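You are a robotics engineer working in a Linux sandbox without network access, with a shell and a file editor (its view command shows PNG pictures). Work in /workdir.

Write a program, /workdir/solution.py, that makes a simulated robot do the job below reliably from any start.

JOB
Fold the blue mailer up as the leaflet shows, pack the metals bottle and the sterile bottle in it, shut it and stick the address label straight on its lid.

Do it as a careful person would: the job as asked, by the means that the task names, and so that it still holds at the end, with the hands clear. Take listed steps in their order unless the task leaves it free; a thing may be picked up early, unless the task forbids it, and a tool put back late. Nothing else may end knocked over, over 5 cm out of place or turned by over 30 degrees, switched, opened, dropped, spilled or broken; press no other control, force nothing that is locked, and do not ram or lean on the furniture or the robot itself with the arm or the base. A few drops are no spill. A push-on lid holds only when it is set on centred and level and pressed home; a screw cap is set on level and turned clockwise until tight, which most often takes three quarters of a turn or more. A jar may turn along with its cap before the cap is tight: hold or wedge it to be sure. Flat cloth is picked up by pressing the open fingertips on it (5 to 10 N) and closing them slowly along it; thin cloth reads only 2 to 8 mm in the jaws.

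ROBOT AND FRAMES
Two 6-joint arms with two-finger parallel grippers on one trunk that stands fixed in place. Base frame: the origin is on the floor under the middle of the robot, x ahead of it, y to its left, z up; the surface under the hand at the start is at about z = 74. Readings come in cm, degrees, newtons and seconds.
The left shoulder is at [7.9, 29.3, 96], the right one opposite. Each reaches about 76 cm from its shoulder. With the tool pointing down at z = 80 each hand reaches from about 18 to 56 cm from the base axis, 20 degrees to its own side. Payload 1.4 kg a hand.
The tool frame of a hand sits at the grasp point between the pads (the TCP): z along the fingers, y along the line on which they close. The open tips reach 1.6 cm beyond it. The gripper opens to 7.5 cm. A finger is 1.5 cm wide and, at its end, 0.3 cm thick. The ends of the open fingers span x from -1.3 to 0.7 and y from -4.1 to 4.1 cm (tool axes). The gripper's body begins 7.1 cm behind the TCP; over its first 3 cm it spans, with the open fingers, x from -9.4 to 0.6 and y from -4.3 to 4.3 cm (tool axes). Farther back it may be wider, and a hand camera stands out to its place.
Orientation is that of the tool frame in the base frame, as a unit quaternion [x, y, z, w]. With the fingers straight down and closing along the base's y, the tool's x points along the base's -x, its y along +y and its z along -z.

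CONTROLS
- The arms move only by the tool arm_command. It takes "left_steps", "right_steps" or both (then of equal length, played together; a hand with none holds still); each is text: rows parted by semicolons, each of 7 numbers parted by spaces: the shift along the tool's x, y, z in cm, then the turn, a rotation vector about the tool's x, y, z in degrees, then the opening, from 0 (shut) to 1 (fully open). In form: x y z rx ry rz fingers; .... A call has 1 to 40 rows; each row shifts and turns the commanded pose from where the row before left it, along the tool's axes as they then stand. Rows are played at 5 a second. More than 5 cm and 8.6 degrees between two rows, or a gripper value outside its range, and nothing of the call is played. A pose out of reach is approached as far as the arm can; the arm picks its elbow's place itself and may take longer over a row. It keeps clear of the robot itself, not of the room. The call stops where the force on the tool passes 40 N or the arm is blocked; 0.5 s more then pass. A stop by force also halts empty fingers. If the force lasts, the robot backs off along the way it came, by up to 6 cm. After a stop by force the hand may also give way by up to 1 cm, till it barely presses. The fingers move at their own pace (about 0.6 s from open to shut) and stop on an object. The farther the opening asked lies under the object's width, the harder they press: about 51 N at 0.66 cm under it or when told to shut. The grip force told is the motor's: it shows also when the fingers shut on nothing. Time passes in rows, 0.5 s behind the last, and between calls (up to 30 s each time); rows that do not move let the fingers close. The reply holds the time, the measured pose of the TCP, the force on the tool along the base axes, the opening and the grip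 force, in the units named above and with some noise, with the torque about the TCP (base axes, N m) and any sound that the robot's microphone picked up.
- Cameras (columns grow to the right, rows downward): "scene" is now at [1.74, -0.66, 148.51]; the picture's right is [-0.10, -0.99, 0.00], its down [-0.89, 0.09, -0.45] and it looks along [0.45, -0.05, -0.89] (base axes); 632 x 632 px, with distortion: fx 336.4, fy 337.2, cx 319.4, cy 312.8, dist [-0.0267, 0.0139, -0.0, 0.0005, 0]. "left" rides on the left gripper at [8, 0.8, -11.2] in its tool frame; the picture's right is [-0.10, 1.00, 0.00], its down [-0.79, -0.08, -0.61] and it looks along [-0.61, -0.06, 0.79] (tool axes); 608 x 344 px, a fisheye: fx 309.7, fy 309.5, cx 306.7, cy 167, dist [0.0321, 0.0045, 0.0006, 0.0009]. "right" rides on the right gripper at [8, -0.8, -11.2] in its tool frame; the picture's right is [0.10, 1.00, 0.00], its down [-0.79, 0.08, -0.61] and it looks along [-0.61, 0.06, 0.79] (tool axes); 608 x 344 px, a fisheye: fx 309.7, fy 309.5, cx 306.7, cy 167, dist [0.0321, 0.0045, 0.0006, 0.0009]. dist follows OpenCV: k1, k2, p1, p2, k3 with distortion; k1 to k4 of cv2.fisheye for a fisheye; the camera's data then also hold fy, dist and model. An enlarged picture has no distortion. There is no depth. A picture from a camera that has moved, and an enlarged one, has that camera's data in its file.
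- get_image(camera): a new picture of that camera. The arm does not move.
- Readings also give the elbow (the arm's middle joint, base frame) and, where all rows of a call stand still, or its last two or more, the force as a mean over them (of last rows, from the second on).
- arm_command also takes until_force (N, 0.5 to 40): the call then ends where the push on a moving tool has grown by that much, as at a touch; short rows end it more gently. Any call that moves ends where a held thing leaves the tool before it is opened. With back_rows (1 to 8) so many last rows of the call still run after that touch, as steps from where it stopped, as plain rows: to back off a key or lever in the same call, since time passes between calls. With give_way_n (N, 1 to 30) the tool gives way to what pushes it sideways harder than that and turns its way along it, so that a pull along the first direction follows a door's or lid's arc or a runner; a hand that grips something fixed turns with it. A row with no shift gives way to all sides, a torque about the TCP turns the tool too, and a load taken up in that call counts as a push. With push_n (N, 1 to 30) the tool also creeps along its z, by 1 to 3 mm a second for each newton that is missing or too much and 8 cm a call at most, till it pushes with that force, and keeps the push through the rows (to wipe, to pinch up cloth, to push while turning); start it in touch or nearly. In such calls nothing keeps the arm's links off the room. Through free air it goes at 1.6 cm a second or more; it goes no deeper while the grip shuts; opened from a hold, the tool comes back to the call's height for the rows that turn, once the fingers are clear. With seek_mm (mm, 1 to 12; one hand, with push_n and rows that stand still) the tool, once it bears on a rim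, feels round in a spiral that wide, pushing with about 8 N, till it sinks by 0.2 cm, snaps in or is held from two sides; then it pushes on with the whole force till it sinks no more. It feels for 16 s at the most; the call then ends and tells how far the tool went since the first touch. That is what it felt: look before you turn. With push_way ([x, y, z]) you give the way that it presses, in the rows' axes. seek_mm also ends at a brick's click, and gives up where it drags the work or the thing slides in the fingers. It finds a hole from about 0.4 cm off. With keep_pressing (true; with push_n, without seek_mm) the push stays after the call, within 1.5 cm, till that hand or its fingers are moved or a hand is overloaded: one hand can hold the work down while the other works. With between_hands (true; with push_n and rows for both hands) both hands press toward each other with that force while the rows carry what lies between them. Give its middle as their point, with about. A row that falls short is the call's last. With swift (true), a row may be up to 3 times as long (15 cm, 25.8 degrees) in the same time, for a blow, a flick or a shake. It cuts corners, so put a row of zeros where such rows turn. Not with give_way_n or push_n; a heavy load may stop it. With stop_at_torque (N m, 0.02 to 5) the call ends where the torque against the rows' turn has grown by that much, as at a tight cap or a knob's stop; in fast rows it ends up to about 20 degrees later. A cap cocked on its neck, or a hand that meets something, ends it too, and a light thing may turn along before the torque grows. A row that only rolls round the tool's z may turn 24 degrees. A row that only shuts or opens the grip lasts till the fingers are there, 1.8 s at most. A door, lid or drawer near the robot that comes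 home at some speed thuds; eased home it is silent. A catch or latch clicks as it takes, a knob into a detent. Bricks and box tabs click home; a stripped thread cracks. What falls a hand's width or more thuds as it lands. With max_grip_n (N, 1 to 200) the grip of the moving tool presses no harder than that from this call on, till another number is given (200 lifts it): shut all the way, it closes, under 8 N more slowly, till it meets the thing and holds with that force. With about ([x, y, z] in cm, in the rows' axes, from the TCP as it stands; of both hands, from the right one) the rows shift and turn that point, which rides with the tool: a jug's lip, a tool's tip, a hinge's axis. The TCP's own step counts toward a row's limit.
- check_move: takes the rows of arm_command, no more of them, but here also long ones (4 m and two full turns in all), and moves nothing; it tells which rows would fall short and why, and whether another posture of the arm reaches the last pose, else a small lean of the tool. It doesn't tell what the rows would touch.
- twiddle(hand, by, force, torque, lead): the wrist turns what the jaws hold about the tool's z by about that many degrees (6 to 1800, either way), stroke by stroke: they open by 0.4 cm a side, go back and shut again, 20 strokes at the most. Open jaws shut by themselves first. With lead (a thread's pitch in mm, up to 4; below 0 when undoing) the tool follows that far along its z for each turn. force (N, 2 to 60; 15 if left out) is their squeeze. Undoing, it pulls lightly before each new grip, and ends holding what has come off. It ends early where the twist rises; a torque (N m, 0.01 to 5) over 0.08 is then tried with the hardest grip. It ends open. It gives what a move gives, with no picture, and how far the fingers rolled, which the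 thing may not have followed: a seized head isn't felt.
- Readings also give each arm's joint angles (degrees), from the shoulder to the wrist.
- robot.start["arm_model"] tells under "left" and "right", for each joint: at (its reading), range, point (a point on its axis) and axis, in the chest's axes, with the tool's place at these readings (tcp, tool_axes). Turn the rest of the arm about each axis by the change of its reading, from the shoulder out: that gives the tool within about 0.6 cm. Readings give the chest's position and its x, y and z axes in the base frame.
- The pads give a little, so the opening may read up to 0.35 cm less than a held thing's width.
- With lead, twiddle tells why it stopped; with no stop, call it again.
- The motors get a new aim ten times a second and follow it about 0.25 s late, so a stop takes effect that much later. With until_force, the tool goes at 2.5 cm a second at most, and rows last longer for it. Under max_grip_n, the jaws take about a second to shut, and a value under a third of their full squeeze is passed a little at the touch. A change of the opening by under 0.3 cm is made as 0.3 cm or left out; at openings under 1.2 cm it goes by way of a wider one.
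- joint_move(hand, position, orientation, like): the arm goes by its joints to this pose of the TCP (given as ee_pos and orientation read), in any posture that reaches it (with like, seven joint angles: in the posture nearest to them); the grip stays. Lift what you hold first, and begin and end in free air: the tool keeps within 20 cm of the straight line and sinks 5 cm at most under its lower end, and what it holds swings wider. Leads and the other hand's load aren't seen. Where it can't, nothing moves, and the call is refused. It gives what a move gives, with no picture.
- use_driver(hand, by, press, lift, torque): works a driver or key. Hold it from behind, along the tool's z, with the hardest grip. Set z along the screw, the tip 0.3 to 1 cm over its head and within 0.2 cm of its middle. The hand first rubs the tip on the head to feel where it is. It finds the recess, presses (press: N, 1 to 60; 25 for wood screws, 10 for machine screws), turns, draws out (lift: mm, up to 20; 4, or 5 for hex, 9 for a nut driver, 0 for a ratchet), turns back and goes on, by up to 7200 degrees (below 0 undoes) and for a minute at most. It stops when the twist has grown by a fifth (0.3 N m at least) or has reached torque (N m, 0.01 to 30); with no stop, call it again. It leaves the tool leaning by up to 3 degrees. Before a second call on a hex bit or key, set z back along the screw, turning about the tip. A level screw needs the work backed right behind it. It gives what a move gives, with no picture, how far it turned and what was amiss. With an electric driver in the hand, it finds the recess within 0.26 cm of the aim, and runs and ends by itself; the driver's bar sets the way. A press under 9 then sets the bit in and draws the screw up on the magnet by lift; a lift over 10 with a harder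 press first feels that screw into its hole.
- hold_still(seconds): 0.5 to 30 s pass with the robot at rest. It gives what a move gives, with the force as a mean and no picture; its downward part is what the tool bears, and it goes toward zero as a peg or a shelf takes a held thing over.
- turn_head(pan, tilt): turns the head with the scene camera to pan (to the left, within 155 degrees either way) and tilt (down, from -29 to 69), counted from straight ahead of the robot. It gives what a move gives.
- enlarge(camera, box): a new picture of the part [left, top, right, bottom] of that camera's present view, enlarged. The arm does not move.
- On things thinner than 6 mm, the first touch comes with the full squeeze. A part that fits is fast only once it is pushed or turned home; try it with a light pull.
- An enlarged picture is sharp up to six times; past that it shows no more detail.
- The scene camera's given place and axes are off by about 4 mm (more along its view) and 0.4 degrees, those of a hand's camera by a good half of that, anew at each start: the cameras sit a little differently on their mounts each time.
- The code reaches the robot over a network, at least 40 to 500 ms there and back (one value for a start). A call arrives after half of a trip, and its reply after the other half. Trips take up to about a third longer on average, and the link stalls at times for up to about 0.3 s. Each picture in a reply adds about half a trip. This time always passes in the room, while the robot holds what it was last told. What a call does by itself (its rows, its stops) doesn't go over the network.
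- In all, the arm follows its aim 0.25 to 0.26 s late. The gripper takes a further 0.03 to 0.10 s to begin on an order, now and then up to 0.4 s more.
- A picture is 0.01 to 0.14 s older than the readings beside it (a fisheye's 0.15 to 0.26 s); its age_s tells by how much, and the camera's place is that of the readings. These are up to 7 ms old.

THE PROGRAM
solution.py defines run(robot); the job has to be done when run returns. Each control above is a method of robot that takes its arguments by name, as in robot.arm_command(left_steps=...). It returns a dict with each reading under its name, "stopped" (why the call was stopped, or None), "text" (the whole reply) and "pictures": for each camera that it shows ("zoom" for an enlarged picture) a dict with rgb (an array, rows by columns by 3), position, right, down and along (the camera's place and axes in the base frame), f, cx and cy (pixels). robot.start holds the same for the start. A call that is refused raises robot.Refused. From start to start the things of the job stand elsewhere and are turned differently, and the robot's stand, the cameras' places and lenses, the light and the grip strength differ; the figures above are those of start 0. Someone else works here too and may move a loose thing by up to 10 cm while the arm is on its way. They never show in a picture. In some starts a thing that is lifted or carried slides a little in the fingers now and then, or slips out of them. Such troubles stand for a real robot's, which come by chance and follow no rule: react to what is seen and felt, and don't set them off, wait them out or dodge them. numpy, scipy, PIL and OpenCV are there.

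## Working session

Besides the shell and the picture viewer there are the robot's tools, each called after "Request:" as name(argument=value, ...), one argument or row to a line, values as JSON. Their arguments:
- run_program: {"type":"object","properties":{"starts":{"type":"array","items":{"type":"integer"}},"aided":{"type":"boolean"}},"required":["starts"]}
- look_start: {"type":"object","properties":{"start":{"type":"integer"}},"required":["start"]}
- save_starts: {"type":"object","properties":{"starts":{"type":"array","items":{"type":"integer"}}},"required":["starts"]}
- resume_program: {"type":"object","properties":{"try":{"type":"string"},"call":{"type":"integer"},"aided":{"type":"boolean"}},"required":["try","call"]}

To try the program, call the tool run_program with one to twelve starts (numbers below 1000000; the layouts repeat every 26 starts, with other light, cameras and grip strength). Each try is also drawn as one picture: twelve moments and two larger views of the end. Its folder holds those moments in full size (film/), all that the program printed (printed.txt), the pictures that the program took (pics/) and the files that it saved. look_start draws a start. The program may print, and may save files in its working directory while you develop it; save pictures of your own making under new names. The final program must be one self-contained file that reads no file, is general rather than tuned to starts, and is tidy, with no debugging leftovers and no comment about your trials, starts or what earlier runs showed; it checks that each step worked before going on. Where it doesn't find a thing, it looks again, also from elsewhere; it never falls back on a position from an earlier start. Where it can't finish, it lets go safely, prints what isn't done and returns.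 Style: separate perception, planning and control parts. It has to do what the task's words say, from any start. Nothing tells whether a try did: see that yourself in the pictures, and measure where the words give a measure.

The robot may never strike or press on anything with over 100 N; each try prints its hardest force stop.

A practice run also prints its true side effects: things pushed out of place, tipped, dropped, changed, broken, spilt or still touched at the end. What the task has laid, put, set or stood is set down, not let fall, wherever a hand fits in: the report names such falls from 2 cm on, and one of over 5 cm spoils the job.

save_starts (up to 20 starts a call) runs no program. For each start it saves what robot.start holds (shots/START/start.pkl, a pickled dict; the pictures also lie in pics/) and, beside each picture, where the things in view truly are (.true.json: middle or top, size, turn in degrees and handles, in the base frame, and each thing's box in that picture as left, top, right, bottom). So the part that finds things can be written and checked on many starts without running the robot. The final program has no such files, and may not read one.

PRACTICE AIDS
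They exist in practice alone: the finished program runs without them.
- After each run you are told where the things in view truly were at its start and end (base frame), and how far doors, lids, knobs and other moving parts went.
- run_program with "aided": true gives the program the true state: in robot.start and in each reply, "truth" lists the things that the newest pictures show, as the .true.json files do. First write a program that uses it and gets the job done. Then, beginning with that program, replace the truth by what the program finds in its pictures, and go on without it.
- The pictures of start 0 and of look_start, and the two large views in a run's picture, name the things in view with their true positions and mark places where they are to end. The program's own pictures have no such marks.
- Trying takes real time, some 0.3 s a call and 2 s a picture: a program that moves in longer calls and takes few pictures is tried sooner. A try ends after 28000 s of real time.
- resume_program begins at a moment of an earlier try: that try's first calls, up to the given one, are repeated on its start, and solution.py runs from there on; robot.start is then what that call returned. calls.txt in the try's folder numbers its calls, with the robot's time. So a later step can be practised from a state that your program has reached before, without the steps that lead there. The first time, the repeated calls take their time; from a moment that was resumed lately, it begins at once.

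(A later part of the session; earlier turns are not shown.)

Request:
resume_program(
  try="147_start261",
  call=649,
  aided=true,
)

```text
start 261: the program ran to its end; ended at 1383 s after 70 calls; force stops 0; side effects: kit mailer on the floor; sk microbes on the floor; picture: runs/149_start261/film.png
truly, at the start (base frame, cm): blue mailer middle [45.6, -7.4, 74.1], turned -111.0 degrees; metals bottle middle [53.3, 21.8, 75.7], turned -35.0 degrees; blue mailer inside top [46.0, -7.6, 74.2], turned -111.0 degrees; sterile bottle middle [62.7, 16.3, 75.7], turned -4.0 degrees; address label middle [58.2, -35.3, 81.5], turned -103.0 degrees; blue mailer right front ear middle [34.2, -15.5, 74.1], turned to -0.0 degrees (shut 90.0, open 0.0); blue mailer front wall middle [38.4, -4.6, 74.1], turned to 0.0 degrees (shut 90.0, open 0.0); blue mailer right outer wall middle [41.2, -18.7, 74.1], turned to 0.0 degrees (shut 90.0, open 0.0); blue mailer right wall top middle [40.2, -21.2, 74.1], turned to 0.0 degrees (shut 90.0, open 0.0); blue mailer right inner wall middle [39.2, -23.7, 74.1], turned to 0.0 degrees (shut 90.0, open 0.0); blue mailer right back ear middle [48.5, -21.0, 74.1], turned to 0.0 degrees (shut 90.0, open 0.0); blue mailer back wall middle [52.9, -10.3, 74.1], turned to -0.0 degrees (shut 90.0, open 0.0); blue mailer left front ear middle [42.7, 6.2, 74.1], turned to -0.0 degrees (shut 90.0, open 0.0); blue mailer left outer wall middle [50.0, 3.8, 74.1], turned to -0.0 degrees (shut 90.0, open 0.0); blue mailer right lid wing middle [56.3, -23.0, 74.1], turned to 0.0 degrees (shut 90.0, open 0.0); blue mailer left wall top middle [51.0, 6.4, 74.1], turned to 0.0 degrees (shut 90.0, open 0.0)
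truly, at the end (base frame, cm): blue mailer middle [41.7, 15.0, 5.4], turned -173.0 degrees; metals bottle middle [36.7, 18.3, 1.9], turned -82.0 degrees; blue mailer inside top [41.7, 15.1, 5.8], turned -173.0 degrees; sterile bottle middle [46.9, 41.7, 1.7], turned -5.0 degrees; address label middle [58.2, -35.3, 81.5], turned -103.0 degrees; label feeder middle [62.4, -36.3, 77.7], turned -103.0 degrees
truly, parts that move: blue mailer right front ear turns from 90 (shut) to 0 (open) degrees: -0 at the start, -0 to -0 on the way, -0 at the end; blue mailer front wall turns from 90 (shut) to 0 (open) degrees: 0 at the start, 0 to 90.4 on the way, 90.2 at the end; blue mailer right outer wall turns from 90 (shut) to 0 (open) degrees: 0 at the start, 0 to 89.5 on the way, 89.5 at the end; blue mailer right wall top turns from 90 (shut) to 0 (open) degrees: 0 at the start, 0 to 86.4 on the way, 86.1 at the end; blue mailer right inner wall turns from 90 (shut) to 0 (open) degrees: 0 at the start, 0 to 93 on the way, 93 at the end; blue mailer right back ear turns from 90 (shut) to 0 (open) degrees: 0 at the start, 0 to 0 on the way, 0 at the end; blue mailer back wall turns from 90 (shut) to 0 (open) degrees: -0 at the start, -0 to 91.5 on the way, 91.5 at the end; blue mailer left front ear turns from 90 (shut) to 0 (open) degrees: -0 at the start, -0 to -0 on the way, -0 at the end
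GAVE UP 8 shutting the lid #719 the mailer does not look as it should
```

```bash
cd /workdir && ls runs | tail -20 && grep -n "^ [a-z!]\|^==\|STOP\|^  !\|stray" runs/149_start261/log.txt | cut -c1-220 | head -60; echo ------; grep -n "^ [a-z!]\|^==\|STOP\|^  !\|stray" runs/148_start261/log.txt | cut -c1-220 | head -80
```

```text
145_start250
145_start251
145_start252
145_start253
145_start254
146_start247
147_start247
147_start255
147_start256
147_start257
147_start258
147_start259
147_start260
147_start261
147_start262
147_start263
147_start264
147_start265
148_start261
149_start261
1:== 8 shutting the lid
3: side#656 lid=-1(0) tuck=38(39)
13: look#667 (41.8 4.8 -93)d[-0.1 -0.8]-1 ov0.96 lid=33 LFE=0(90) LBE=0(90) LW=92(102) RFE=0(90) RBE=0(90)
15: side#670 lid=33(30) tuck=39(39)
17:  stray 0.00
43:  stray 0.00
52: shut#670-705 left
55: look#708 (26.9 13.6 -161)d[-14.8  -1.4]+12 ov0.28 lid=57?(90) LFE=0(90) LBE=0(90) RFE=0(90) RBE=0(90)
58: look#712 (28.7 9.0 -178)d[-13.  -6.]-5 ov0.27 lid=57?(83) LFE=0(90) LBE=0(90) RFE=0(90) RBE=0(90)
61: look#715 (28.7 8.8 -179)d[-13.   -6.2]-6 ov0.28 lid=57?(83) LFE=0(90) LBE=0(90) RFE=0(90) RBE=0(90)
64: look#719 (28.7 8.9 -178)d[-13.   -6.1]-5 ov0.28 lid=57?(82) LFE=0(90) LBE=0(90) RFE=0(90) RBE=0(90)
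------
1:== 6 folding the wings and the tuck flap
2: tow#552-559 right -> [ 42.   4. -95.]
3: look#562 (41.7 4.2 -95)d[ 0.1 -0.9]-0 ov0.97 LBE=0(90)
4: hold_lid#562-566 left 0.12/55
20: push_round#566-581 right tuck [ 0. -0.  0.] off [0.1 0.4 1.3]
36: push_round#581-596 right tuck [-0.8  0.1 -0. ] off [0.3 0.  0.5]
37: pinch_wing#596-605 right 0.38/55
38: let_go_of_lid#605-607 left
39: pinch_wing#607-615 left 0.38/55
40: look#624 (43.5 5.2 -95)d[ 0.  -0.8]-1 ov0.97 LW=92(99) RW=104(110)
41: side#627 lid=-1(2) tuck=56(57)
43:== 7 packing the bottles
44: find#632 metals  [  59.   35. -134.] d [ 0.3 -1. ] 92
45: find#633 sterile [45. 52. 94.] d [ 0.2 -0.9] 3
46: carry#633-645 metals  left (40, 0, 0, 0) -> [ 44.   2. -95.]
47: find#649 metals  [ 44.   2. -92.] d [ 0.  -0.9] 94
48: find#650 sterile [45. 52. 94.] d [ 0.2 -0.9] 3
49: look#651 (43.5 5.0 -94)d[ 0.  -0.8]-0 ov0.97 
50: carry#651-663 sterile left (40, 180, 0, 0) -> [44.  8. 86.]
51: find#667 metals  [ 44.   2. -95.] d [-0.  -0.9] 90
52: find#668 sterile [45.  7. 86.] d [-0.1 -0.9] 0
53: look#669 (43.6 5.0 -95)d[ 0.  -0.8]-1 ov0.97 
55:== 8 shutting the lid
57: side#672 lid=-1(2) tuck=56(54)
67: look#683 (43.6 4.9 -95)d[ 0.  -0.9]-1 ov0.97 lid=32 RW=98(110)
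69: side#686 lid=32(32) tuck=56(48)
71:  stray 0.00
87:  stray 0.00
96: shut#686-712 left
99: look#715 (42.1 6.4 -97)d[ 0.  -0.7]-0 ov0.97 lid=91?(69)
101: side#718 lid=91(87) tuck=89(81)
103:== 9 sticking the label on
104: label#723 exp [ 58.  -36.5 260. ] 7.5 seen [ 57.8 -36.3 256.5] true [58.2, -35.3, 81.5] -103.0 0  on box [40.1 21.1  7.5] -6
105: find#723 label [ 58. -36. 257.] d [-0.4 -1. ] 0
106: shift#723-729 -> [ 42.   6. -90.]
107: look#732 (42.1 6.1 -89)d[-0.  -0.9]-0 ov0.97 
108: take_label#732-739 (np.float64(-10.0), np.float64(35.0))
109: label#741 exp [ 57.8 -36.3 256.5] 7.5 seen None true [41.6, 5.5, 84.2] -88.0 28  on box [ 1.5 -0.5 10.2] 1
110: label#744 exp [ 42.3   4.1 -89.3] 10.4 seen [ 41.6   4.4 -89. ] true [41.7, 5.3, 84.2] -89.0 28  on box [ 1.7 -0.4 10.2] 0
111: label#746 exp [ 42.3   4.1 -89.3] 10.4 seen [ 42.1   4.  -89.8] true [41.9, 4.9, 84.1] -89.0 28  on box [ 2.1 -0.2 10.1] 0
112: look#765 (41.9 6.1 -89)d[ 0.  -0.8]-0 ov0.97 lid=91(99)
113: label#766 exp [ 41.9   4.1 -89.3] 5.1 seen [ 41.7   4.  -88.7] true [41.8, 4.8, 79.0] -89.0 2  on box [ 2.1 -0.1  5. ] 0
```

```bash
cd /workdir && grep -n "def \|^class " p/48_hands.py p/50_job.py p/45_scene.py
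```

```text
p/48_hands.py:3:class Hands:
p/48_hands.py:6:    def __init__(self, body, scene):
p/48_hands.py:11:    def travel(self, hand, aim, carrying=None, grip=Body.FULL_GRIP):
p/48_hands.py:25:    def go(self, aims):
p/48_hands.py:30:    def rest(self, hands=HANDS):
p/48_hands.py:33:    def park(self, out=0.0):
p/48_hands.py:36:    def withdraw(self):
p/48_hands.py:47:    def let_go(self, hand, gap):
p/48_hands.py:55:    def calibrate(self, hand):
p/48_hands.py:72:    def press(self, aims, force):
p/48_hands.py:74:        def bear(push, rows):
p/48_hands.py:85:    def pin(self, aims, force, approach=PIN_APPROACH):
p/48_hands.py:95:    def unpin(self, hands, approach=PIN_APPROACH):
p/48_hands.py:99:    def set_level(self):
p/48_hands.py:106:    def slide(self, stroke, path, force):
p/48_hands.py:114:    def take_front_wall(self, hand):
p/48_hands.py:122:    def leave_front_wall(self, hand):
p/48_hands.py:127:    def tow(self, hand, path):
p/48_hands.py:135:    def shift(self, path):
p/48_hands.py:146:    def touch_off(self, hand, aim):
p/48_hands.py:158:    def prise(self, plan, spread, top):
p/48_hands.py:183:    def push_round(self, fold, hand, shift=0 * Z):
p/48_hands.py:195:    def fold_tuck(self, hand):
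p/48_hands.py:203:    def raise_side(self, wall):
p/48_hands.py:232:    def lock_side(self, wall, clicked):
p/48_hands.py:246:    def hold_lid(self, hand):
p/48_hands.py:254:    def let_go_of_lid(self, hand):
p/48_hands.py:258:    def pinch_wing(self, hand):
p/48_hands.py:280:    def let_go_of_wing(self, hand):
p/48_hands.py:286:    def look_from_side(self):
p/48_hands.py:293:    def bend_lid(self, hand):
p/48_hands.py:301:    def shut(self, hand):
p/48_hands.py:325:    def carry(self, name, plan):
p/48_hands.py:358:    def take_label(self, grip):
p/48_hands.py:370:    def line_up_label(self, grip):
p/48_hands.py:382:    def lay_label(self, grip):
p/48_hands.py:396:    def rub_label(self, hand):
p/50_job.py:13:def both(parts, value):
p/50_job.py:17:class Job:
p/50_job.py:20:    def __init__(self, body):
p/50_job.py:26:    def mailer(self):
p/50_job.py:30:    def angles(self):
p/50_job.py:33:    def expect(self, angles):
p/50_job.py:36:    def steps(self):
p/50_job.py:48:    def run(self):
p/50_job.py:62:    def attempt(self, action, *arguments):
p/50_job.py:71:    def insist(self, fault, work, look, done, passable=None, tries=4):
p/50_job.py:82:    def look(self, ranges=None, guesses=({},)):
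p/50_job.py:95:    def find(self, *names):
p/50_job.py:108:    def hand_for(self, thing):
p/50_job.py:111:    def set_aside(self, name, card, suits):
p/50_job.py:120:    def clear_away(self, path, needs):
p/50_job.py:124:        def clear(bottle):
p/50_job.py:131:    def make_room(self, needs, hands=HANDS, from_edge=6.0, ample=9.0):
p/50_job.py:151:    def move_mailer(self, path):
p/50_job.py:161:    def survey(self):
p/50_job.py:166:    def lay_out(self):
p/50_job.py:170:        def work():
p/50_job.py:180:    def calibrate(self):
p/50_job.py:182:        def look():
p/50_job.py:195:    def prise(self, flap, creases, hands, tops, enough, least, from_edge=6.0):
p/50_job.py:199:        def work():
p/50_job.py:204:        def lifted(angle):
p/50_job.py:210:    def fold_wall(self, fold, enough, least, ear_angle=None):
p/50_job.py:214:        def work():
p/50_job.py:234:    def raise_walls(self):
p/50_job.py:245:    def fold_ears(self):
p/50_job.py:249:    def fold_ears_of(self, hand):
p/50_job.py:252:        def below(angle):
p/50_job.py:255:        def needs(mailer, _):
p/50_job.py:259:        def work():
p/50_job.py:271:    def roll_sides(self):
p/50_job.py:276:    def roll_side(self, hand):
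p/50_job.py:282:        def clicked():
p/50_job.py:285:        def upright():
p/50_job.py:288:        def work():
p/50_job.py:295:        def look():
p/50_job.py:305:    def fold_lid_flaps(self):
p/50_job.py:309:        def work():
p/50_job.py:331:        def folded(wing, tuck):
p/50_job.py:334:        def look():
p/50_job.py:343:    def laying_grip(self):
p/50_job.py:347:    def make_room_to_finish(self):
p/50_job.py:351:        def needs(mailer, hand):
p/50_job.py:358:    def pack(self):
p/50_job.py:359:        def look():
p/50_job.py:370:    def pack_bottle(self, name):
p/50_job.py:377:        def packing(bottle):
p/50_job.py:386:    def shut(self):
p/50_job.py:389:        def look(*guesses):
p/50_job.py:393:        def lid(angle):
p/50_job.py:403:    def stick_label(self):
p/50_job.py:408:        def take():
p/50_job.py:415:        def look():
p/50_job.py:431:def run(robot):
p/45_scene.py:3:class Scene:
p/45_scene.py:6:    def __init__(self, body):
p/45_scene.py:10:    def finder(self, view):
p/45_scene.py:13:    def close_up(self):
p/45_scene.py:17:    def look(self, ranges=None, guesses=({},)):
p/45_scene.py:25:    def label_near(self, guess, height, slope=0.0):
p/45_scene.py:28:    def has_moved(self):
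p/45_scene.py:31:    def check_unmoved(self):
p/45_scene.py:35:    def find(self, view, name):
p/45_scene.py:51:    def survey_bench(self, view):
p/45_scene.py:57:    def calibrate_head(self):
```

```bash
cd /workdir && sed -n 1,70p runs/149_start261/log.txt | cut -c1-240; sed -n 280,325p p/48_hands.py; sed -n 300,342p p/50_job.py; sed -n 386,402p p/50_job.py; sed -n 1,35p p/45_scene.py
```

```text
== 8 shutting the lid
   654  | [-0.8 -0.1] 0 tuck=38
 side#656 lid=-1(0) tuck=38(39)
   657  L[-0.   7.4 22.5]3.0/0 <32 F[-3. -7. -2.] | [-0.8 -0.1] 0 tuck=38
   659  L[-0.1  6.8 17.6]3.0/0 <29 F[-1. -2.  1.] | [-0.8 -0.1] 0 tuck=38
   660  L[-0.4  1.5 15.2]3.0/0 <29 F[1. 6. 3.] | [-0.7 -1. ] 1 lid=23 tuck=41
   661  L[-0.2 -1.2 13.8]3.0/0 <30 F[1. 6. 2.] | [-0.6 -1.3] 1 lid=38 tuck=41
   662  L[-0.1 -3.5 11. ]3.0/0 <30 F[1. 4. 0.] | [-0.6 -1.3] 1 lid=58 tuck=39
   663  L[-0.  -4.1  9.7]3.0/0 <30 F[0. 3. 2.] | [-0.6 -1.3] 1 lid=65 tuck=39
   664  L[ 0.1  0.6 21.5]3.0/0 <30 F[ 1. -1. -3.] | [-0.4 -1.1] 2 lid=33 tuck=39
   665  | [-0.4 -1.1] 2 lid=33 tuck=39
   666  | [-0.4 -1.1] 2 lid=33 tuck=39
 look#667 (41.8 4.8 -93)d[-0.1 -0.8]-1 ov0.96 lid=33 LFE=0(90) LBE=0(90) LW=92(102) RFE=0(90) RBE=0(90)
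   668  | [-0.8  0. ] 1 lid=33 tuck=39
 side#670 lid=33(30) tuck=39(39)
   671  R[10.2  9.   5.4]5.2/0 <60 F[ 2. -6.  2.] | [-0.8  0. ] 1 lid=33 tuck=39
  stray 0.00
   673  R[2.1 6.  3.3]5.2/0 <60 F[-1.  6. -3.] | [-0.9 -0.5] -1 lid=33 tuck=39
   674  R[2.1 6.1 3.1]5.1/0 <61 F[-2.  1. 14.] | [-0.9 -0.5] -1 lid=33 tuck=39?
   675  R[2.  6.1 3.4]5.0/0 <61 F[ 0.  0. 16.] | [-0.9 -0.5] -1 lid=33 tuck=39?
   676  R[2.  6.1 3.4]5.0/0 <61 F[-0. -3. 16.] | [-0.9 -0.5] -1 lid=33 tuck=39?
   677  L[ 4.6 -0.4 21.3]2.4/0 <32 F[-2. -1. -2.] R[2.  6.1 3.4]5.0/0 <61 F[ 0. -3. 17.] | [-0.9 -0.5] -1 lid=33 tuck=39
   678  L[ 4.5 -0.5 17.7]2.4/0 <31 F[0. 0. 2.] R[2.  6.1 3.4]5.0/0 <61 F[-0. -3. 17.] | [-0.9 -0.5] -1 lid=33 tuck=39
   679  L[ 4.2 -1.1 15. ]3.3/0 <30 F[-0.  0.  3.] R[2.  6.1 3.4]5.0/0 <61 F[-0. -4. 18.] | [-0.9 -0.5] -1 lid=33 tuck=39
   680  L[ 4.2 -3.6 11.1]4.3/0 <30 F[2. 4. 1.] R[2.  6.1 3.4]5.0/0 <61 F[ 0. -3. 17.] | [-0.8 -0.5] -1 lid=58 tuck=39
   681  L[ 4.2 -0.9 10.3]5.3/0 <31 F[0. 0. 4.] R[2.  6.3 3.5]5.0/0 <61 F[ 0. -2. 16.] | [-0.7 -0.3] 0 lid=64 tuck=38
   682  L[ 4.3 -1.  10.1]5.3/0 <31 F[1. 1. 3.] R[2.  6.3 3.5]5.0/0 <62 F[ 1. -2. 17.] | [-0.7 -0.3] 0 lid=65 tuck=38
   683  L[ 4.3 -1.6  9.8]5.3/0 <31 F[ 0. -0.  2.] R[2.  6.3 3.5]5.0/0 <62 F[ 1. -1. 17.] | [-0.7 -0.7] -1 lid=66 tuck=38
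   684  L[ 4.5 -2.5 10.1]4.4/0 <31 F[-3. -5.  0.] R[2.  6.3 3.5]5.0/0 <62 F[ 0. -2. 17.] | [-0.6 -1.4] -5 lid=62 tuck=38
   685  L[ 4.4 -2.6 10.1]4.4/0 <30 F[-2. -3.  0.] R[2.  6.3 3.5]5.0/0 <62 F[-0. -2. 16.] | [-0.6 -1.5] -5 lid=62 tuck=38
   686  L[ 4.5 -2.3 10.1]4.4/0 <31 F[ 0. -2.  1.] R[2.  6.3 3.5]5.0/0 <62 F[ 0. -2. 17.] | [-0.6 -1.5] -5 lid=61 tuck=38
   687  L[ 5.  -1.1 10.1]3.4/0 <32 F[-0. -0.  1.] R[2.  6.3 3.5]5.0/0 <62 F[ 0. -2. 17.] | [-0.6 -1.5] -5 lid=55 tuck=38
   688  L[ 4.9 -1.1  9.8]3.4/0 <32 F[-0. -1.  2.] R[2.  6.3 3.5]5.0/0 <62 F[ 0. -2. 18.] | [-0.6 -1.5] -5 lid=57 tuck=38
   689  L[ 4.8 -1.   9.8]3.4/0 <31 F[ 0. -0.  2.] R[2.  6.3 3.5]5.0/0 <62 F[ 0. -3. 17.] | [-0.6 -1.5] -5 lid=57 tuck=38
  SOUND 690 heard: thud, thud
   690  L[ 2.5 -4.1  6.7]3.5/0 <27 F[ 2.  4. -0.] R[2.  6.3 3.5]5.0/0 <62 F[-0. -1. 17.] | [-6.2 -1. ] -76 lid=57? tuck=38?
   691  L[ 3.  -3.4  7. ]3.5/0 <28 F[ 0.  1. -1.] R[2.  6.3 3.5]5.0/0 <62 F[-1. -2. 17.] | [-10.2  -0.6] -80 lid=57? tuck=38?
   692  L[ 3.4 -2.8  7.6]3.5/0 <29 F[-1. -1. -2.] R[2.  6.3 3.5]5.0/0 <62 F[ 0. -2. 17.] | [-10.2  -0.6] -80 lid=57? tuck=38?
   693  L[ 4.9 -2.   8. ]3.5/0 <33 F[ 2.  4. -1.] R[2.  6.3 3.5]5.0/0 <62 F[-0. -2. 17.] | [-10.2  -0.6] -80 lid=57? tuck=38?
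   694  L[ 4.7 -1.9  7.8]3.5/0 <33 F[ 2.  3. -1.] R[2.  6.3 3.5]5.0/0 <62 F[ 0. -2. 18.] | [-10.2  -0.6] -80 lid=57? tuck=38?
   695  L[ 4.5 -2.1  7.6]3.5/0 <33 F[ 2.  4. -1.] R[2.  6.3 3.5]5.0/0 <62 F[ 0. -2. 16.] | [-10.2  -0.6] -80 lid=57? tuck=38?
   696  L[ 4.5 -2.3  6.6]3.5/0 <35 F[-1.  1.  3.] R[2.  6.3 3.5]5.0/0 <62 F[-0. -2. 17.] | [-10.2  -0.6] -80 lid=57? tuck=38?
  stray 0.00
   698  L[ 3.8 -4.   6.1]3.7/0 <29 F[-2. -4.  1.] R[2.  6.3 3.5]5.0/0 <62 F[ 1. -2. 17.] | [-10.2  -0.6] -80 lid=57? tuck=38?
   699  L[ 3.4 -5.2  5.7]5.5/0 <28 F[-1. -4.  1.] R[2.  6.3 3.5]5.0/0 <62 F[-0. -2. 18.] | [-10.2  -0.6] -80 lid=57? tuck=38?
   700  L[ 2.7 -6.8  4.5]7.5/0 <26 F[1. 3. 1.] R[2.  6.3 3.5]5.0/0 <62 F[-0. -0. 16.] | [-10.2  -0.6] -80 lid=57? tuck=38?
   701  L[ 2.6 -7.   3.5]7.5/0 <26 F[-2. -4.  1.] R[2.  6.3 3.5]5.0/0 <62 F[ 0. -2. 16.] | [-10.2  -0.6] -80 lid=57? tuck=38?
   702  L[ 2.6 -6.9  3.6]7.5/0 <26 F[ 1. -1.  0.] R[2.  6.3 3.5]5.0/0 <62 F[ 1. -2. 16.] | [-10.2  -0.6] -80 lid=57? tuck=38?
   703  L[ 2.7 -6.5  6.8]7.5/0 <26 F[-1. -0. -3.] R[2.  6.3 3.5]5.0/0 <62 F[ 0. -2. 16.] | [-10.2  -0.6] -80 lid=57? tuck=38?
   704  L[ 2.7 -6.8 17.7]7.5/0 <26 F[-1.  0. -3.] R[2.  6.3 3.5]5.0/0 <62 F[ 0. -2. 17.] | [-10.2  -0.6] -80 lid=57? tuck=38?
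   705  L[ 2.7 -6.8 17.9]7.5/0 <26 F[-1.  1. -2.] R[10.   9.2  6.3]5.2/0 <62 F[ 1. -6.  1.] | [-10.2  -0.6] -80 lid=57? tuck=38?
 shut#670-705 left
   706  R[10.   9.2  6.3]5.2/0 <62 F[-1. -6.  1.] | [-10.2  -0.6] -80 lid=57? tuck=38?
   707  | [-10.2  -0.6] -80 lid=57? tuck=38?
 look#708 (26.9 13.6 -161)d[-14.8  -1.4]+12 ov0.28 lid=57?(90) LFE=0(90) LBE=0(90) RFE=0(90) RBE=0(90)
   709  L[ -6.9 -25.5  24. ]7.5/0 <-1 F[ 2.  1. -3.] R[ 6.1 34.9 16.8]5.2/0 <15 F[-0.  0.  2.] | [-14.4   3.5] -12 lid=57? tuck=38?
   710  L[ -6.9 -25.6  24.1]7.5/0 <-0 F[ 3.  1. -2.] | [-14.4   3.5] -12 lid=57? tuck=38?
 look#712 (28.7 9.0 -178)d[-13.  -6.]-5 ov0.27 lid=57?(83) LFE=0(90) LBE=0(90) RFE=0(90) RBE=0(90)
   713  L[ -5.4 -25.8  17.1]7.5/0 <-9 F[ 1. -0.  1.] R[ 5.8 48.9 24.1]7.5/0 <-0 F[ 2. -2. -3.] | [-13.3  -5.4] 5 lid=57? tuck=38?
   714  L[ -5.5 -25.7  17. ]7.5/0 <-9 F[ 1. -1.  2.] R[-3.2 25.9 16.8]7.5/0 <10 F[ 2.  1. -1.] | [-13.3  -5.4] 5 lid=57? tuck=38?
 look#715 (28.7 8.8 -179)d[-13.   -6.2]-6 ov0.28 lid=57?(83) LFE=0(90) LBE=0(90) RFE=0(90) RBE=0(90)
   716  L[  3.  -31.1  24.2]7.5/0 <-1 F[-0.  1. -2.] R[-4.  25.6 16.9]7.5/0 <10 F[ 2.  0. -0.] | [-13.1  -6. ] 6 lid=57? tuck=38?
   717  L[  3.  -31.1  24.3]7.5/0 <-1 F[-0. -0. -3.] R[ 4.5 48.6 24.2]7.5/0 <0 F[ 3. -1. -2.] | [-13.1  -6. ] 6 lid=57? tuck=38?
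 look#719 (28.7 8.9 -178)d[-13.   -6.1]-5 ov0.28 lid=57?(82) LFE=0(90) LBE=0(90) RFE=0(90) RBE=0(90)
GAVE UP the mailer does not look as it should
    def let_go_of_wing(self, hand):
        aims = [aim.but(push=aim.push / 2) for aim in wing_wrap(self.scene.mailer, hand, 1.6)[:-7:-1]]
        self.body.move({hand: aims[0]}, rows=6)
        self.body.move({hand: aims + shifted(self.scene.mailer, hand, aims[-1], [(2, 0, 0)])}, speed=0.4)
        self.body.move({hand: shifted(self.scene.mailer, hand, aims[-1], [(6, 0, 4)])}, speed=1.2)

    def look_from_side(self):
        """Brings the angles of the lid and the tuck flap up to date with a hand's camera."""
        mailer = self.scene.mailer
        hand = max(HANDS, key=lambda each: room(self.arms[each].chain, side_view(mailer, each)))
        self.travel(hand, side_view(mailer, hand))
        self.scene.mailer = fit_lid(self.body.hand_view(hand), mailer)

    def bend_lid(self, hand):
        (far, near), forth, back = Shutting(self.scene.mailer, hand).bending()
        self.travel(hand, far)
        self.scene.check_unmoved()
        self.body.move({hand: near}, free=True)
        self.body.follow(hand, forth, speed=0.8)
        self.body.move({hand: back}, speed=1)

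    def shut(self, hand):
        """Shuts the lid; the tuck flap's spring pushes the mailer back against the other hand."""
        other, mailer, move = OTHER[hand], self.scene.mailer, self.body.move
        stop = backstop(mailer, other)
        self.pin({other: stop}, 16, BACKSTOP_APPROACH)
        play = (self.arms[other].actual.tip - stop.tip) @ mailer.axes[:, 1]
        plan = Shutting(mailer.moved(*mailer.world(play * Y)[:2], mailer.yaw), hand)
        far, near = plan.approach()
        self.travel(hand, far)
        move({hand: near}, free=True)
        for aims in plan.leading():
            self.body.reach(hand, aims, speed=0.8)
        self.scene.check_unmoved()
        for aim in plan.pressing():
            move({hand: aim}, speed=0.5)
        loose = self.arms[hand].actual.but(gap=JAW)
        move({hand: [loose, loose.but(3 * Z)]}, speed=0.5)
        move({hand: loose.but(14 * Z)})
        self.unpin([other], BACKSTOP_APPROACH)

    # ---- Bottles ----

    BOTTLE_GRIP = 18

    def carry(self, name, plan):
                self.expect(dict(zip(creases, (60, 40))))

        self.insist(f'the {hand} wall does not lock', work, look, lambda: clicked() and upright(), upright, tries=5)
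        self.scene.locked |= set(locked)

    def fold_lid_flaps(self):
        """One hand holds the lid while the other folds; the jaws get the firmer hold over the flatter wing."""
        wings = {hand: f'{hand} wing' for hand in HANDS}

        def work():
            more_bent = [hand for hand in HANDS if self.angles[wings[hand]] > self.angles[wings[OTHER[hand]]] - 8]
            hand = self.make_room(lid_flap_needs, more_bent)
            other, hands = OTHER[hand], self.hands
            flat = self.angles[wings[other]] < 30
            if flat:
                hands.hold_lid(other)
            else:
                hands.take_front_wall(hand)
                hands.pinch_wing(other)
                hands.leave_front_wall(hand)
            if self.angles['tuck'] < TUCK_ENOUGH:
                hands.fold_tuck(hand)
                self.expect({'tuck': TUCK_REST})
            hands.pinch_wing(hand)
            if flat:
                hands.let_go_of_lid(other)
                hands.pinch_wing(other)
            for each in (other, hand):
                hands.let_go_of_wing(each)
            self.expect(both(['wing'], 103))

        def folded(wing, tuck):
            return lambda: min(self.angles[name] for name in wings.values()) >= wing and self.angles['tuck'] >= tuck

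        def look():
            self.look({'lid': (-18, 30)} | both(['wing'], (-30, 110)), [{'tuck': TUCK_REST}, {'tuck': 5}])
            self.hands.look_from_side()

        self.insist("the lid's flaps do not stay in", work, look, folded(85, TUCK_ENOUGH), folded(75, 35))
        self.scene.locked |= set(wings.values())

    # ---- Packing, shutting and labelling ----

    def shut(self):
        shut = {'lid': 90, 'tuck': 90} | both(['wing'], 92)

        def look(*guesses):
            self.look({'lid': (-18, 90)}, [{}, *guesses])
            self.hands.look_from_side()

        def lid(angle):
            return lambda: self.angles['lid'] >= angle

        self.hands.look_from_side()
        self.insist('the lid does not bend', lambda: self.hands.bend_lid(self.make_room_to_finish()),
                    lambda: look({'lid': 32}), lid(24), lid(12), tries=3)
        self.insist('the lid does not stay shut', lambda: self.hands.shut(self.make_room_to_finish()),
                    lambda: look(shut, {'lid': 48}), lid(83))
        self.expect(shut)



class Scene:
    """What the cameras have told of the mailer and of the things round it."""

    def __init__(self, body):
        self.body, self.mailer, self.bench = body, Mailer(42, 0, FACING), Bench()
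        self.other_blue, self.locked = np.zeros((0, 3)), set()

    def finder(self, view):
        return MailerFinder(view, self.other_blue)

    def close_up(self):
        cloud = self.mailer.cloud()
        return self.body.zoom((cloud.min(0) + cloud.max(0)) / 2, 27)

    def look(self, ranges=None, guesses=({},)):
        """Brings the mailer up to date; ranges gives the angles that creases may have, and guesses their likely ones."""
        finder, guesses = self.finder(self.close_up()), [self.mailer.folded(angles) for angles in guesses]
        if 5 < self.mailer.angles['base'] + self.mailer.angles['back'] < 65:
            guesses = [guess.resting_on(name) for guess in guesses for name in ('base', 'back')]
        self.mailer, overlap = max((finder.fit(guess, ranges or {}, self.locked) for guess in guesses), key=lambda fit: fit[1])
        return overlap

    def label_near(self, guess, height, slope=0.0):
        return fit_label(self.body.zoom(guess.world(height * Z), 12), guess, height, slope)

    def has_moved(self):
        return self.finder(self.close_up()).stray(self.mailer) > 0.1

    def check_unmoved(self):
        if self.has_moved():
            raise Trouble('the mailer is no longer where it was')

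    def find(self, view, name):
```

```bash
cd /workdir && grep -n "class Shutting" -A75 p/30_planning.py; grep -n "def stray" -B2 -A22 p/20_perception.py; ls runs/149_start261 runs/149_start261/film | head -80
```

```text
585:class Shutting:
586-    """The fingertips straddle the tuck flap's crease, lead the flap in behind the front wall and press the lid home."""
587-
588-    ALONG = 4.3
589-    LEAN = 30
590-
591-    def __init__(self, mailer, hand):
592-        self.mailer, self.hand, self.u = mailer, hand, -SIDE[hand] * self.ALONG
593-        self.lid, self.tuck = mailer.angles['lid'] + mailer.angles['back'] - 90, min(66, mailer.angles['tuck'])
594-
595-    def _state(self, lid, tuck):
596-        return self.mailer.folded({'lid': lid + 90 - self.mailer.angles['back'], 'tuck': tuck})
597-
598-    def _straddling(self, lid, tuck, front_off=0.0, rear_off=0.0, share=0.0):
599-        """The fingers are so far off the tuck flap and the lid; the hand gives a share of the push that bends the flap."""
600-        state = self._state(lid, tuck)
601-        front, normal = state.on('tuck', self.u, 23.4, -0.2 - front_off), state.normal('lid')
602-        levers = [np.cross(X, front - state.on(name, *PANELS[name][1]))[1:] for name in ('lid', 'tuck')]
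603-        torques = [crease_torque(name, state.angles[name], self.mailer.angles[name]) for name in ('lid', 'tuck')]
604-        back, up = np.linalg.solve(levers, torques)
605-        tilt = max(np.interp(lid, (0, 45), (20, 10)), lid - 42)
606-        rear = state.on('lid', self.u, 17, -0.2 - rear_off)
607-        gap = np.clip((rear - front) @ normal / (rot(X, tilt) @ Y @ normal), 2.5, 5.5)
608-        return by_finger(self.mailer, front, attitude(self.hand, self.LEAN, tilt, 90), gap, -Y, (0, share * back, up))
609-
610-    def bending(self):
611-        """With the jaws close about the tuck flap's crease, the fingers have the lever to bend the lid for the first time."""
612-        def aim(lid, off=0.0, load=0.0):
613-            state = self._state(lid, self.tuck + 8 * load)
614-            push = load * np.array([0, -np.interp(lid, (0, 25), (1, 0)), -np.interp(lid, (0, 25, 60), (4.5, 3, 1.5))])
615-            return by_finger(self.mailer, state.on('tuck', 0, 22.3, -0.3 - off), attitude(self.hand, self.LEAN, 0, 90), 3, -Y, push)
616-
617-        forth = [aim(lid, 0, 1) for lid in np.linspace(self.lid + 4, 64, 8)]
618-        back = [aim(52, 0, 0.5), aim(40), aim(30, 1), aim(30, 1).but(5 * Z)]
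619-        return [aim(self.lid, 1.5).but(4 * Z), aim(self.lid, 1.5)], forth, back
620-
621-    def approach(self):
622-        near = self._straddling(self.lid, self.tuck, 2, 1)
623-        return [near.but(3 * Z), near]
624-
625-    def leading(self):
626-        """Stretches of aims: the front finger bends the tuck flap, the jaws take it and the lid as a wedge and bring it down.
627-
628-        The bend is begun with the lid low, where its spring holds against the finger; it rises for the flap to pass the wall.
629-        """
630-        lid, tuck = self.lid, self.tuck
631-        keys = np.array([(lid, tuck, 0, 1, 1), (max(20, lid + 2), tuck + 6, 0, 1, 1), (max(54, lid + 2), tuck + 12, 0, 1, 1),
632-                         (56, 82, 0, 1, 0.9), (48, 100, 0, 0.5, 0.8), (49, 120, 0, 0, 0.5),
633-                         (57, 120, 0, 0, 0.1), (65, 120, 0, 0, 0), (73, 120, 0, 0, 0)])
634-        return [[self._straddling(*key) for key in np.linspace(a, b, 4)[1:]] for a, b in zip(keys, keys[1:])]
635-
636-    def pressing(self):
637-        """The rear finger stays on the lid while the front one lets the tuck flap go."""
638-        keys = [(74, 13, 3.8, 2.5), (78, 3, 5.5, 4), (85, 2, 7.5, 6), (90, 0, 7.5, 7), (91, 0, 7.5, 10)]
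639-        return [by_finger(self.mailer, self._state(lid, 90).on('lid', self.u, 17.3, -0.3), attitude(self.hand, self.LEAN, tilt, 90),
640-                          gap, Y, -down * Z) for lid, tilt, gap, down in keys]
641-
642-    def needs(self):
643-        other = OTHER[self.hand]
644-        stop = backstop(self.mailer, other)
645-        return {self.hand: self.approach() + [aims[-1] for aims in self.leading()[1::2]] + self.pressing()[-1:],
646-                other: [stop, *shifted(self.mailer, other, stop, [(5, 2, 2)])]}
647-
648-
649-# ---- Bottles and label ----
650-
651-def bottle_grip(bottle, hand, lean, end=0.0, askew=0.0, tilt=0.0):
652-    """Open jaws about a lying bottle, leaning toward one of its ends; they may be askew and tilted across it."""
653-    axes = rot(Z, end + askew) @ rot(Y, tilt) @ attitude(hand, 0, lean)
654-    return bottle.aim(np.array([0, 0.3 if end else -0.7, 2.1 + 2.5 * abs(sin(tilt))]) + TIP * axes[:, 2], axes, 7.0)
655-
656-
657-class Carry:
658-    """How a hand takes a bottle to a goal: the grip, and the way as shifts from the goal, each with the hand's least lean."""
659-
660-    def __init__(self, hand, grip, goal, way):
182-        return np.minimum(drawn, self.blue).sum() / max(1.0, np.maximum(drawn, self.blue).sum())
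183-
184:    def stray(self, mailer):
185-        """The share of the blue that lies well outside the mailer; hands that hide some of it add nothing."""
186-        self._prepare(mailer, 0.3)
187-        return (self.blue * (1 - cv2.dilate(self.silhouette(mailer), np.ones((9, 9))))).sum() / max(1.0, self.blue.sum())
188-
189-    def _shifted_onto_blue(self, mailer, reach):
190-        pad = int(reach * self.shrink * self.view.focal[0] / np.linalg.norm(mailer.origin - self.view.pose[0])) + 1
191-        fits = cv2.matchTemplate(np.pad(self.blue, pad), self.silhouette(mailer), cv2.TM_CCORR)
192-        shift = (np.array(cv2.minMaxLoc(fits)[3]) - pad) / self.shrink
193-        pixels = self.view.project(mailer.origin + np.array([0 * X, X, Y]))
194-        move = np.linalg.solve((pixels[1:] - pixels[0]).T, shift)
195-        return mailer.moved(*(mailer.origin[:2] + move), mailer.yaw)
196-
197-    def search(self, guess, reach, turn):
198-        """The place within that reach and turn of a guess where the mailer covers the blue best."""
199-        self._prepare(guess, 0.6, anywhere=True)
200-        turned = [guess.moved(*guess.origin[:2], guess.yaw + change) for change in np.arange(-turn, turn + 1, 6)]
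201-        found = [self._shifted_onto_blue(self._shifted_onto_blue(mailer, reach), 3) for mailer in turned]
202-        return max(found, key=self.overlap)
203-
204-    def _edge_support(self, mailer, names):
205-        """How well the cut edges of some panels lie on edges of the picture, in cm of length."""
206-        rim = Rim(self.view, mailer, names=names)
runs/149_start261:
calls.txt
film
film.png
log.txt
look0667.pkl
look0708.pkl
look0712.pkl
look0715.pkl
look0719.pkl
pics
printed.txt
side0656.pkl
side0670.pkl
solution.py
state0656.json
state0667.json
state0670.json
state0708.json
state0712.json
state0715.json
state0719.json

runs/149_start261/film:
00_1044s.png
01_1100s.png
02_1100s.png
03_1161s.png
04_1226s.png
05_1254s.png
06_1254s.png
07_1320s.png
08_1367s.png
09_1383s.png
10_1383s.png
11_1383s.png
```

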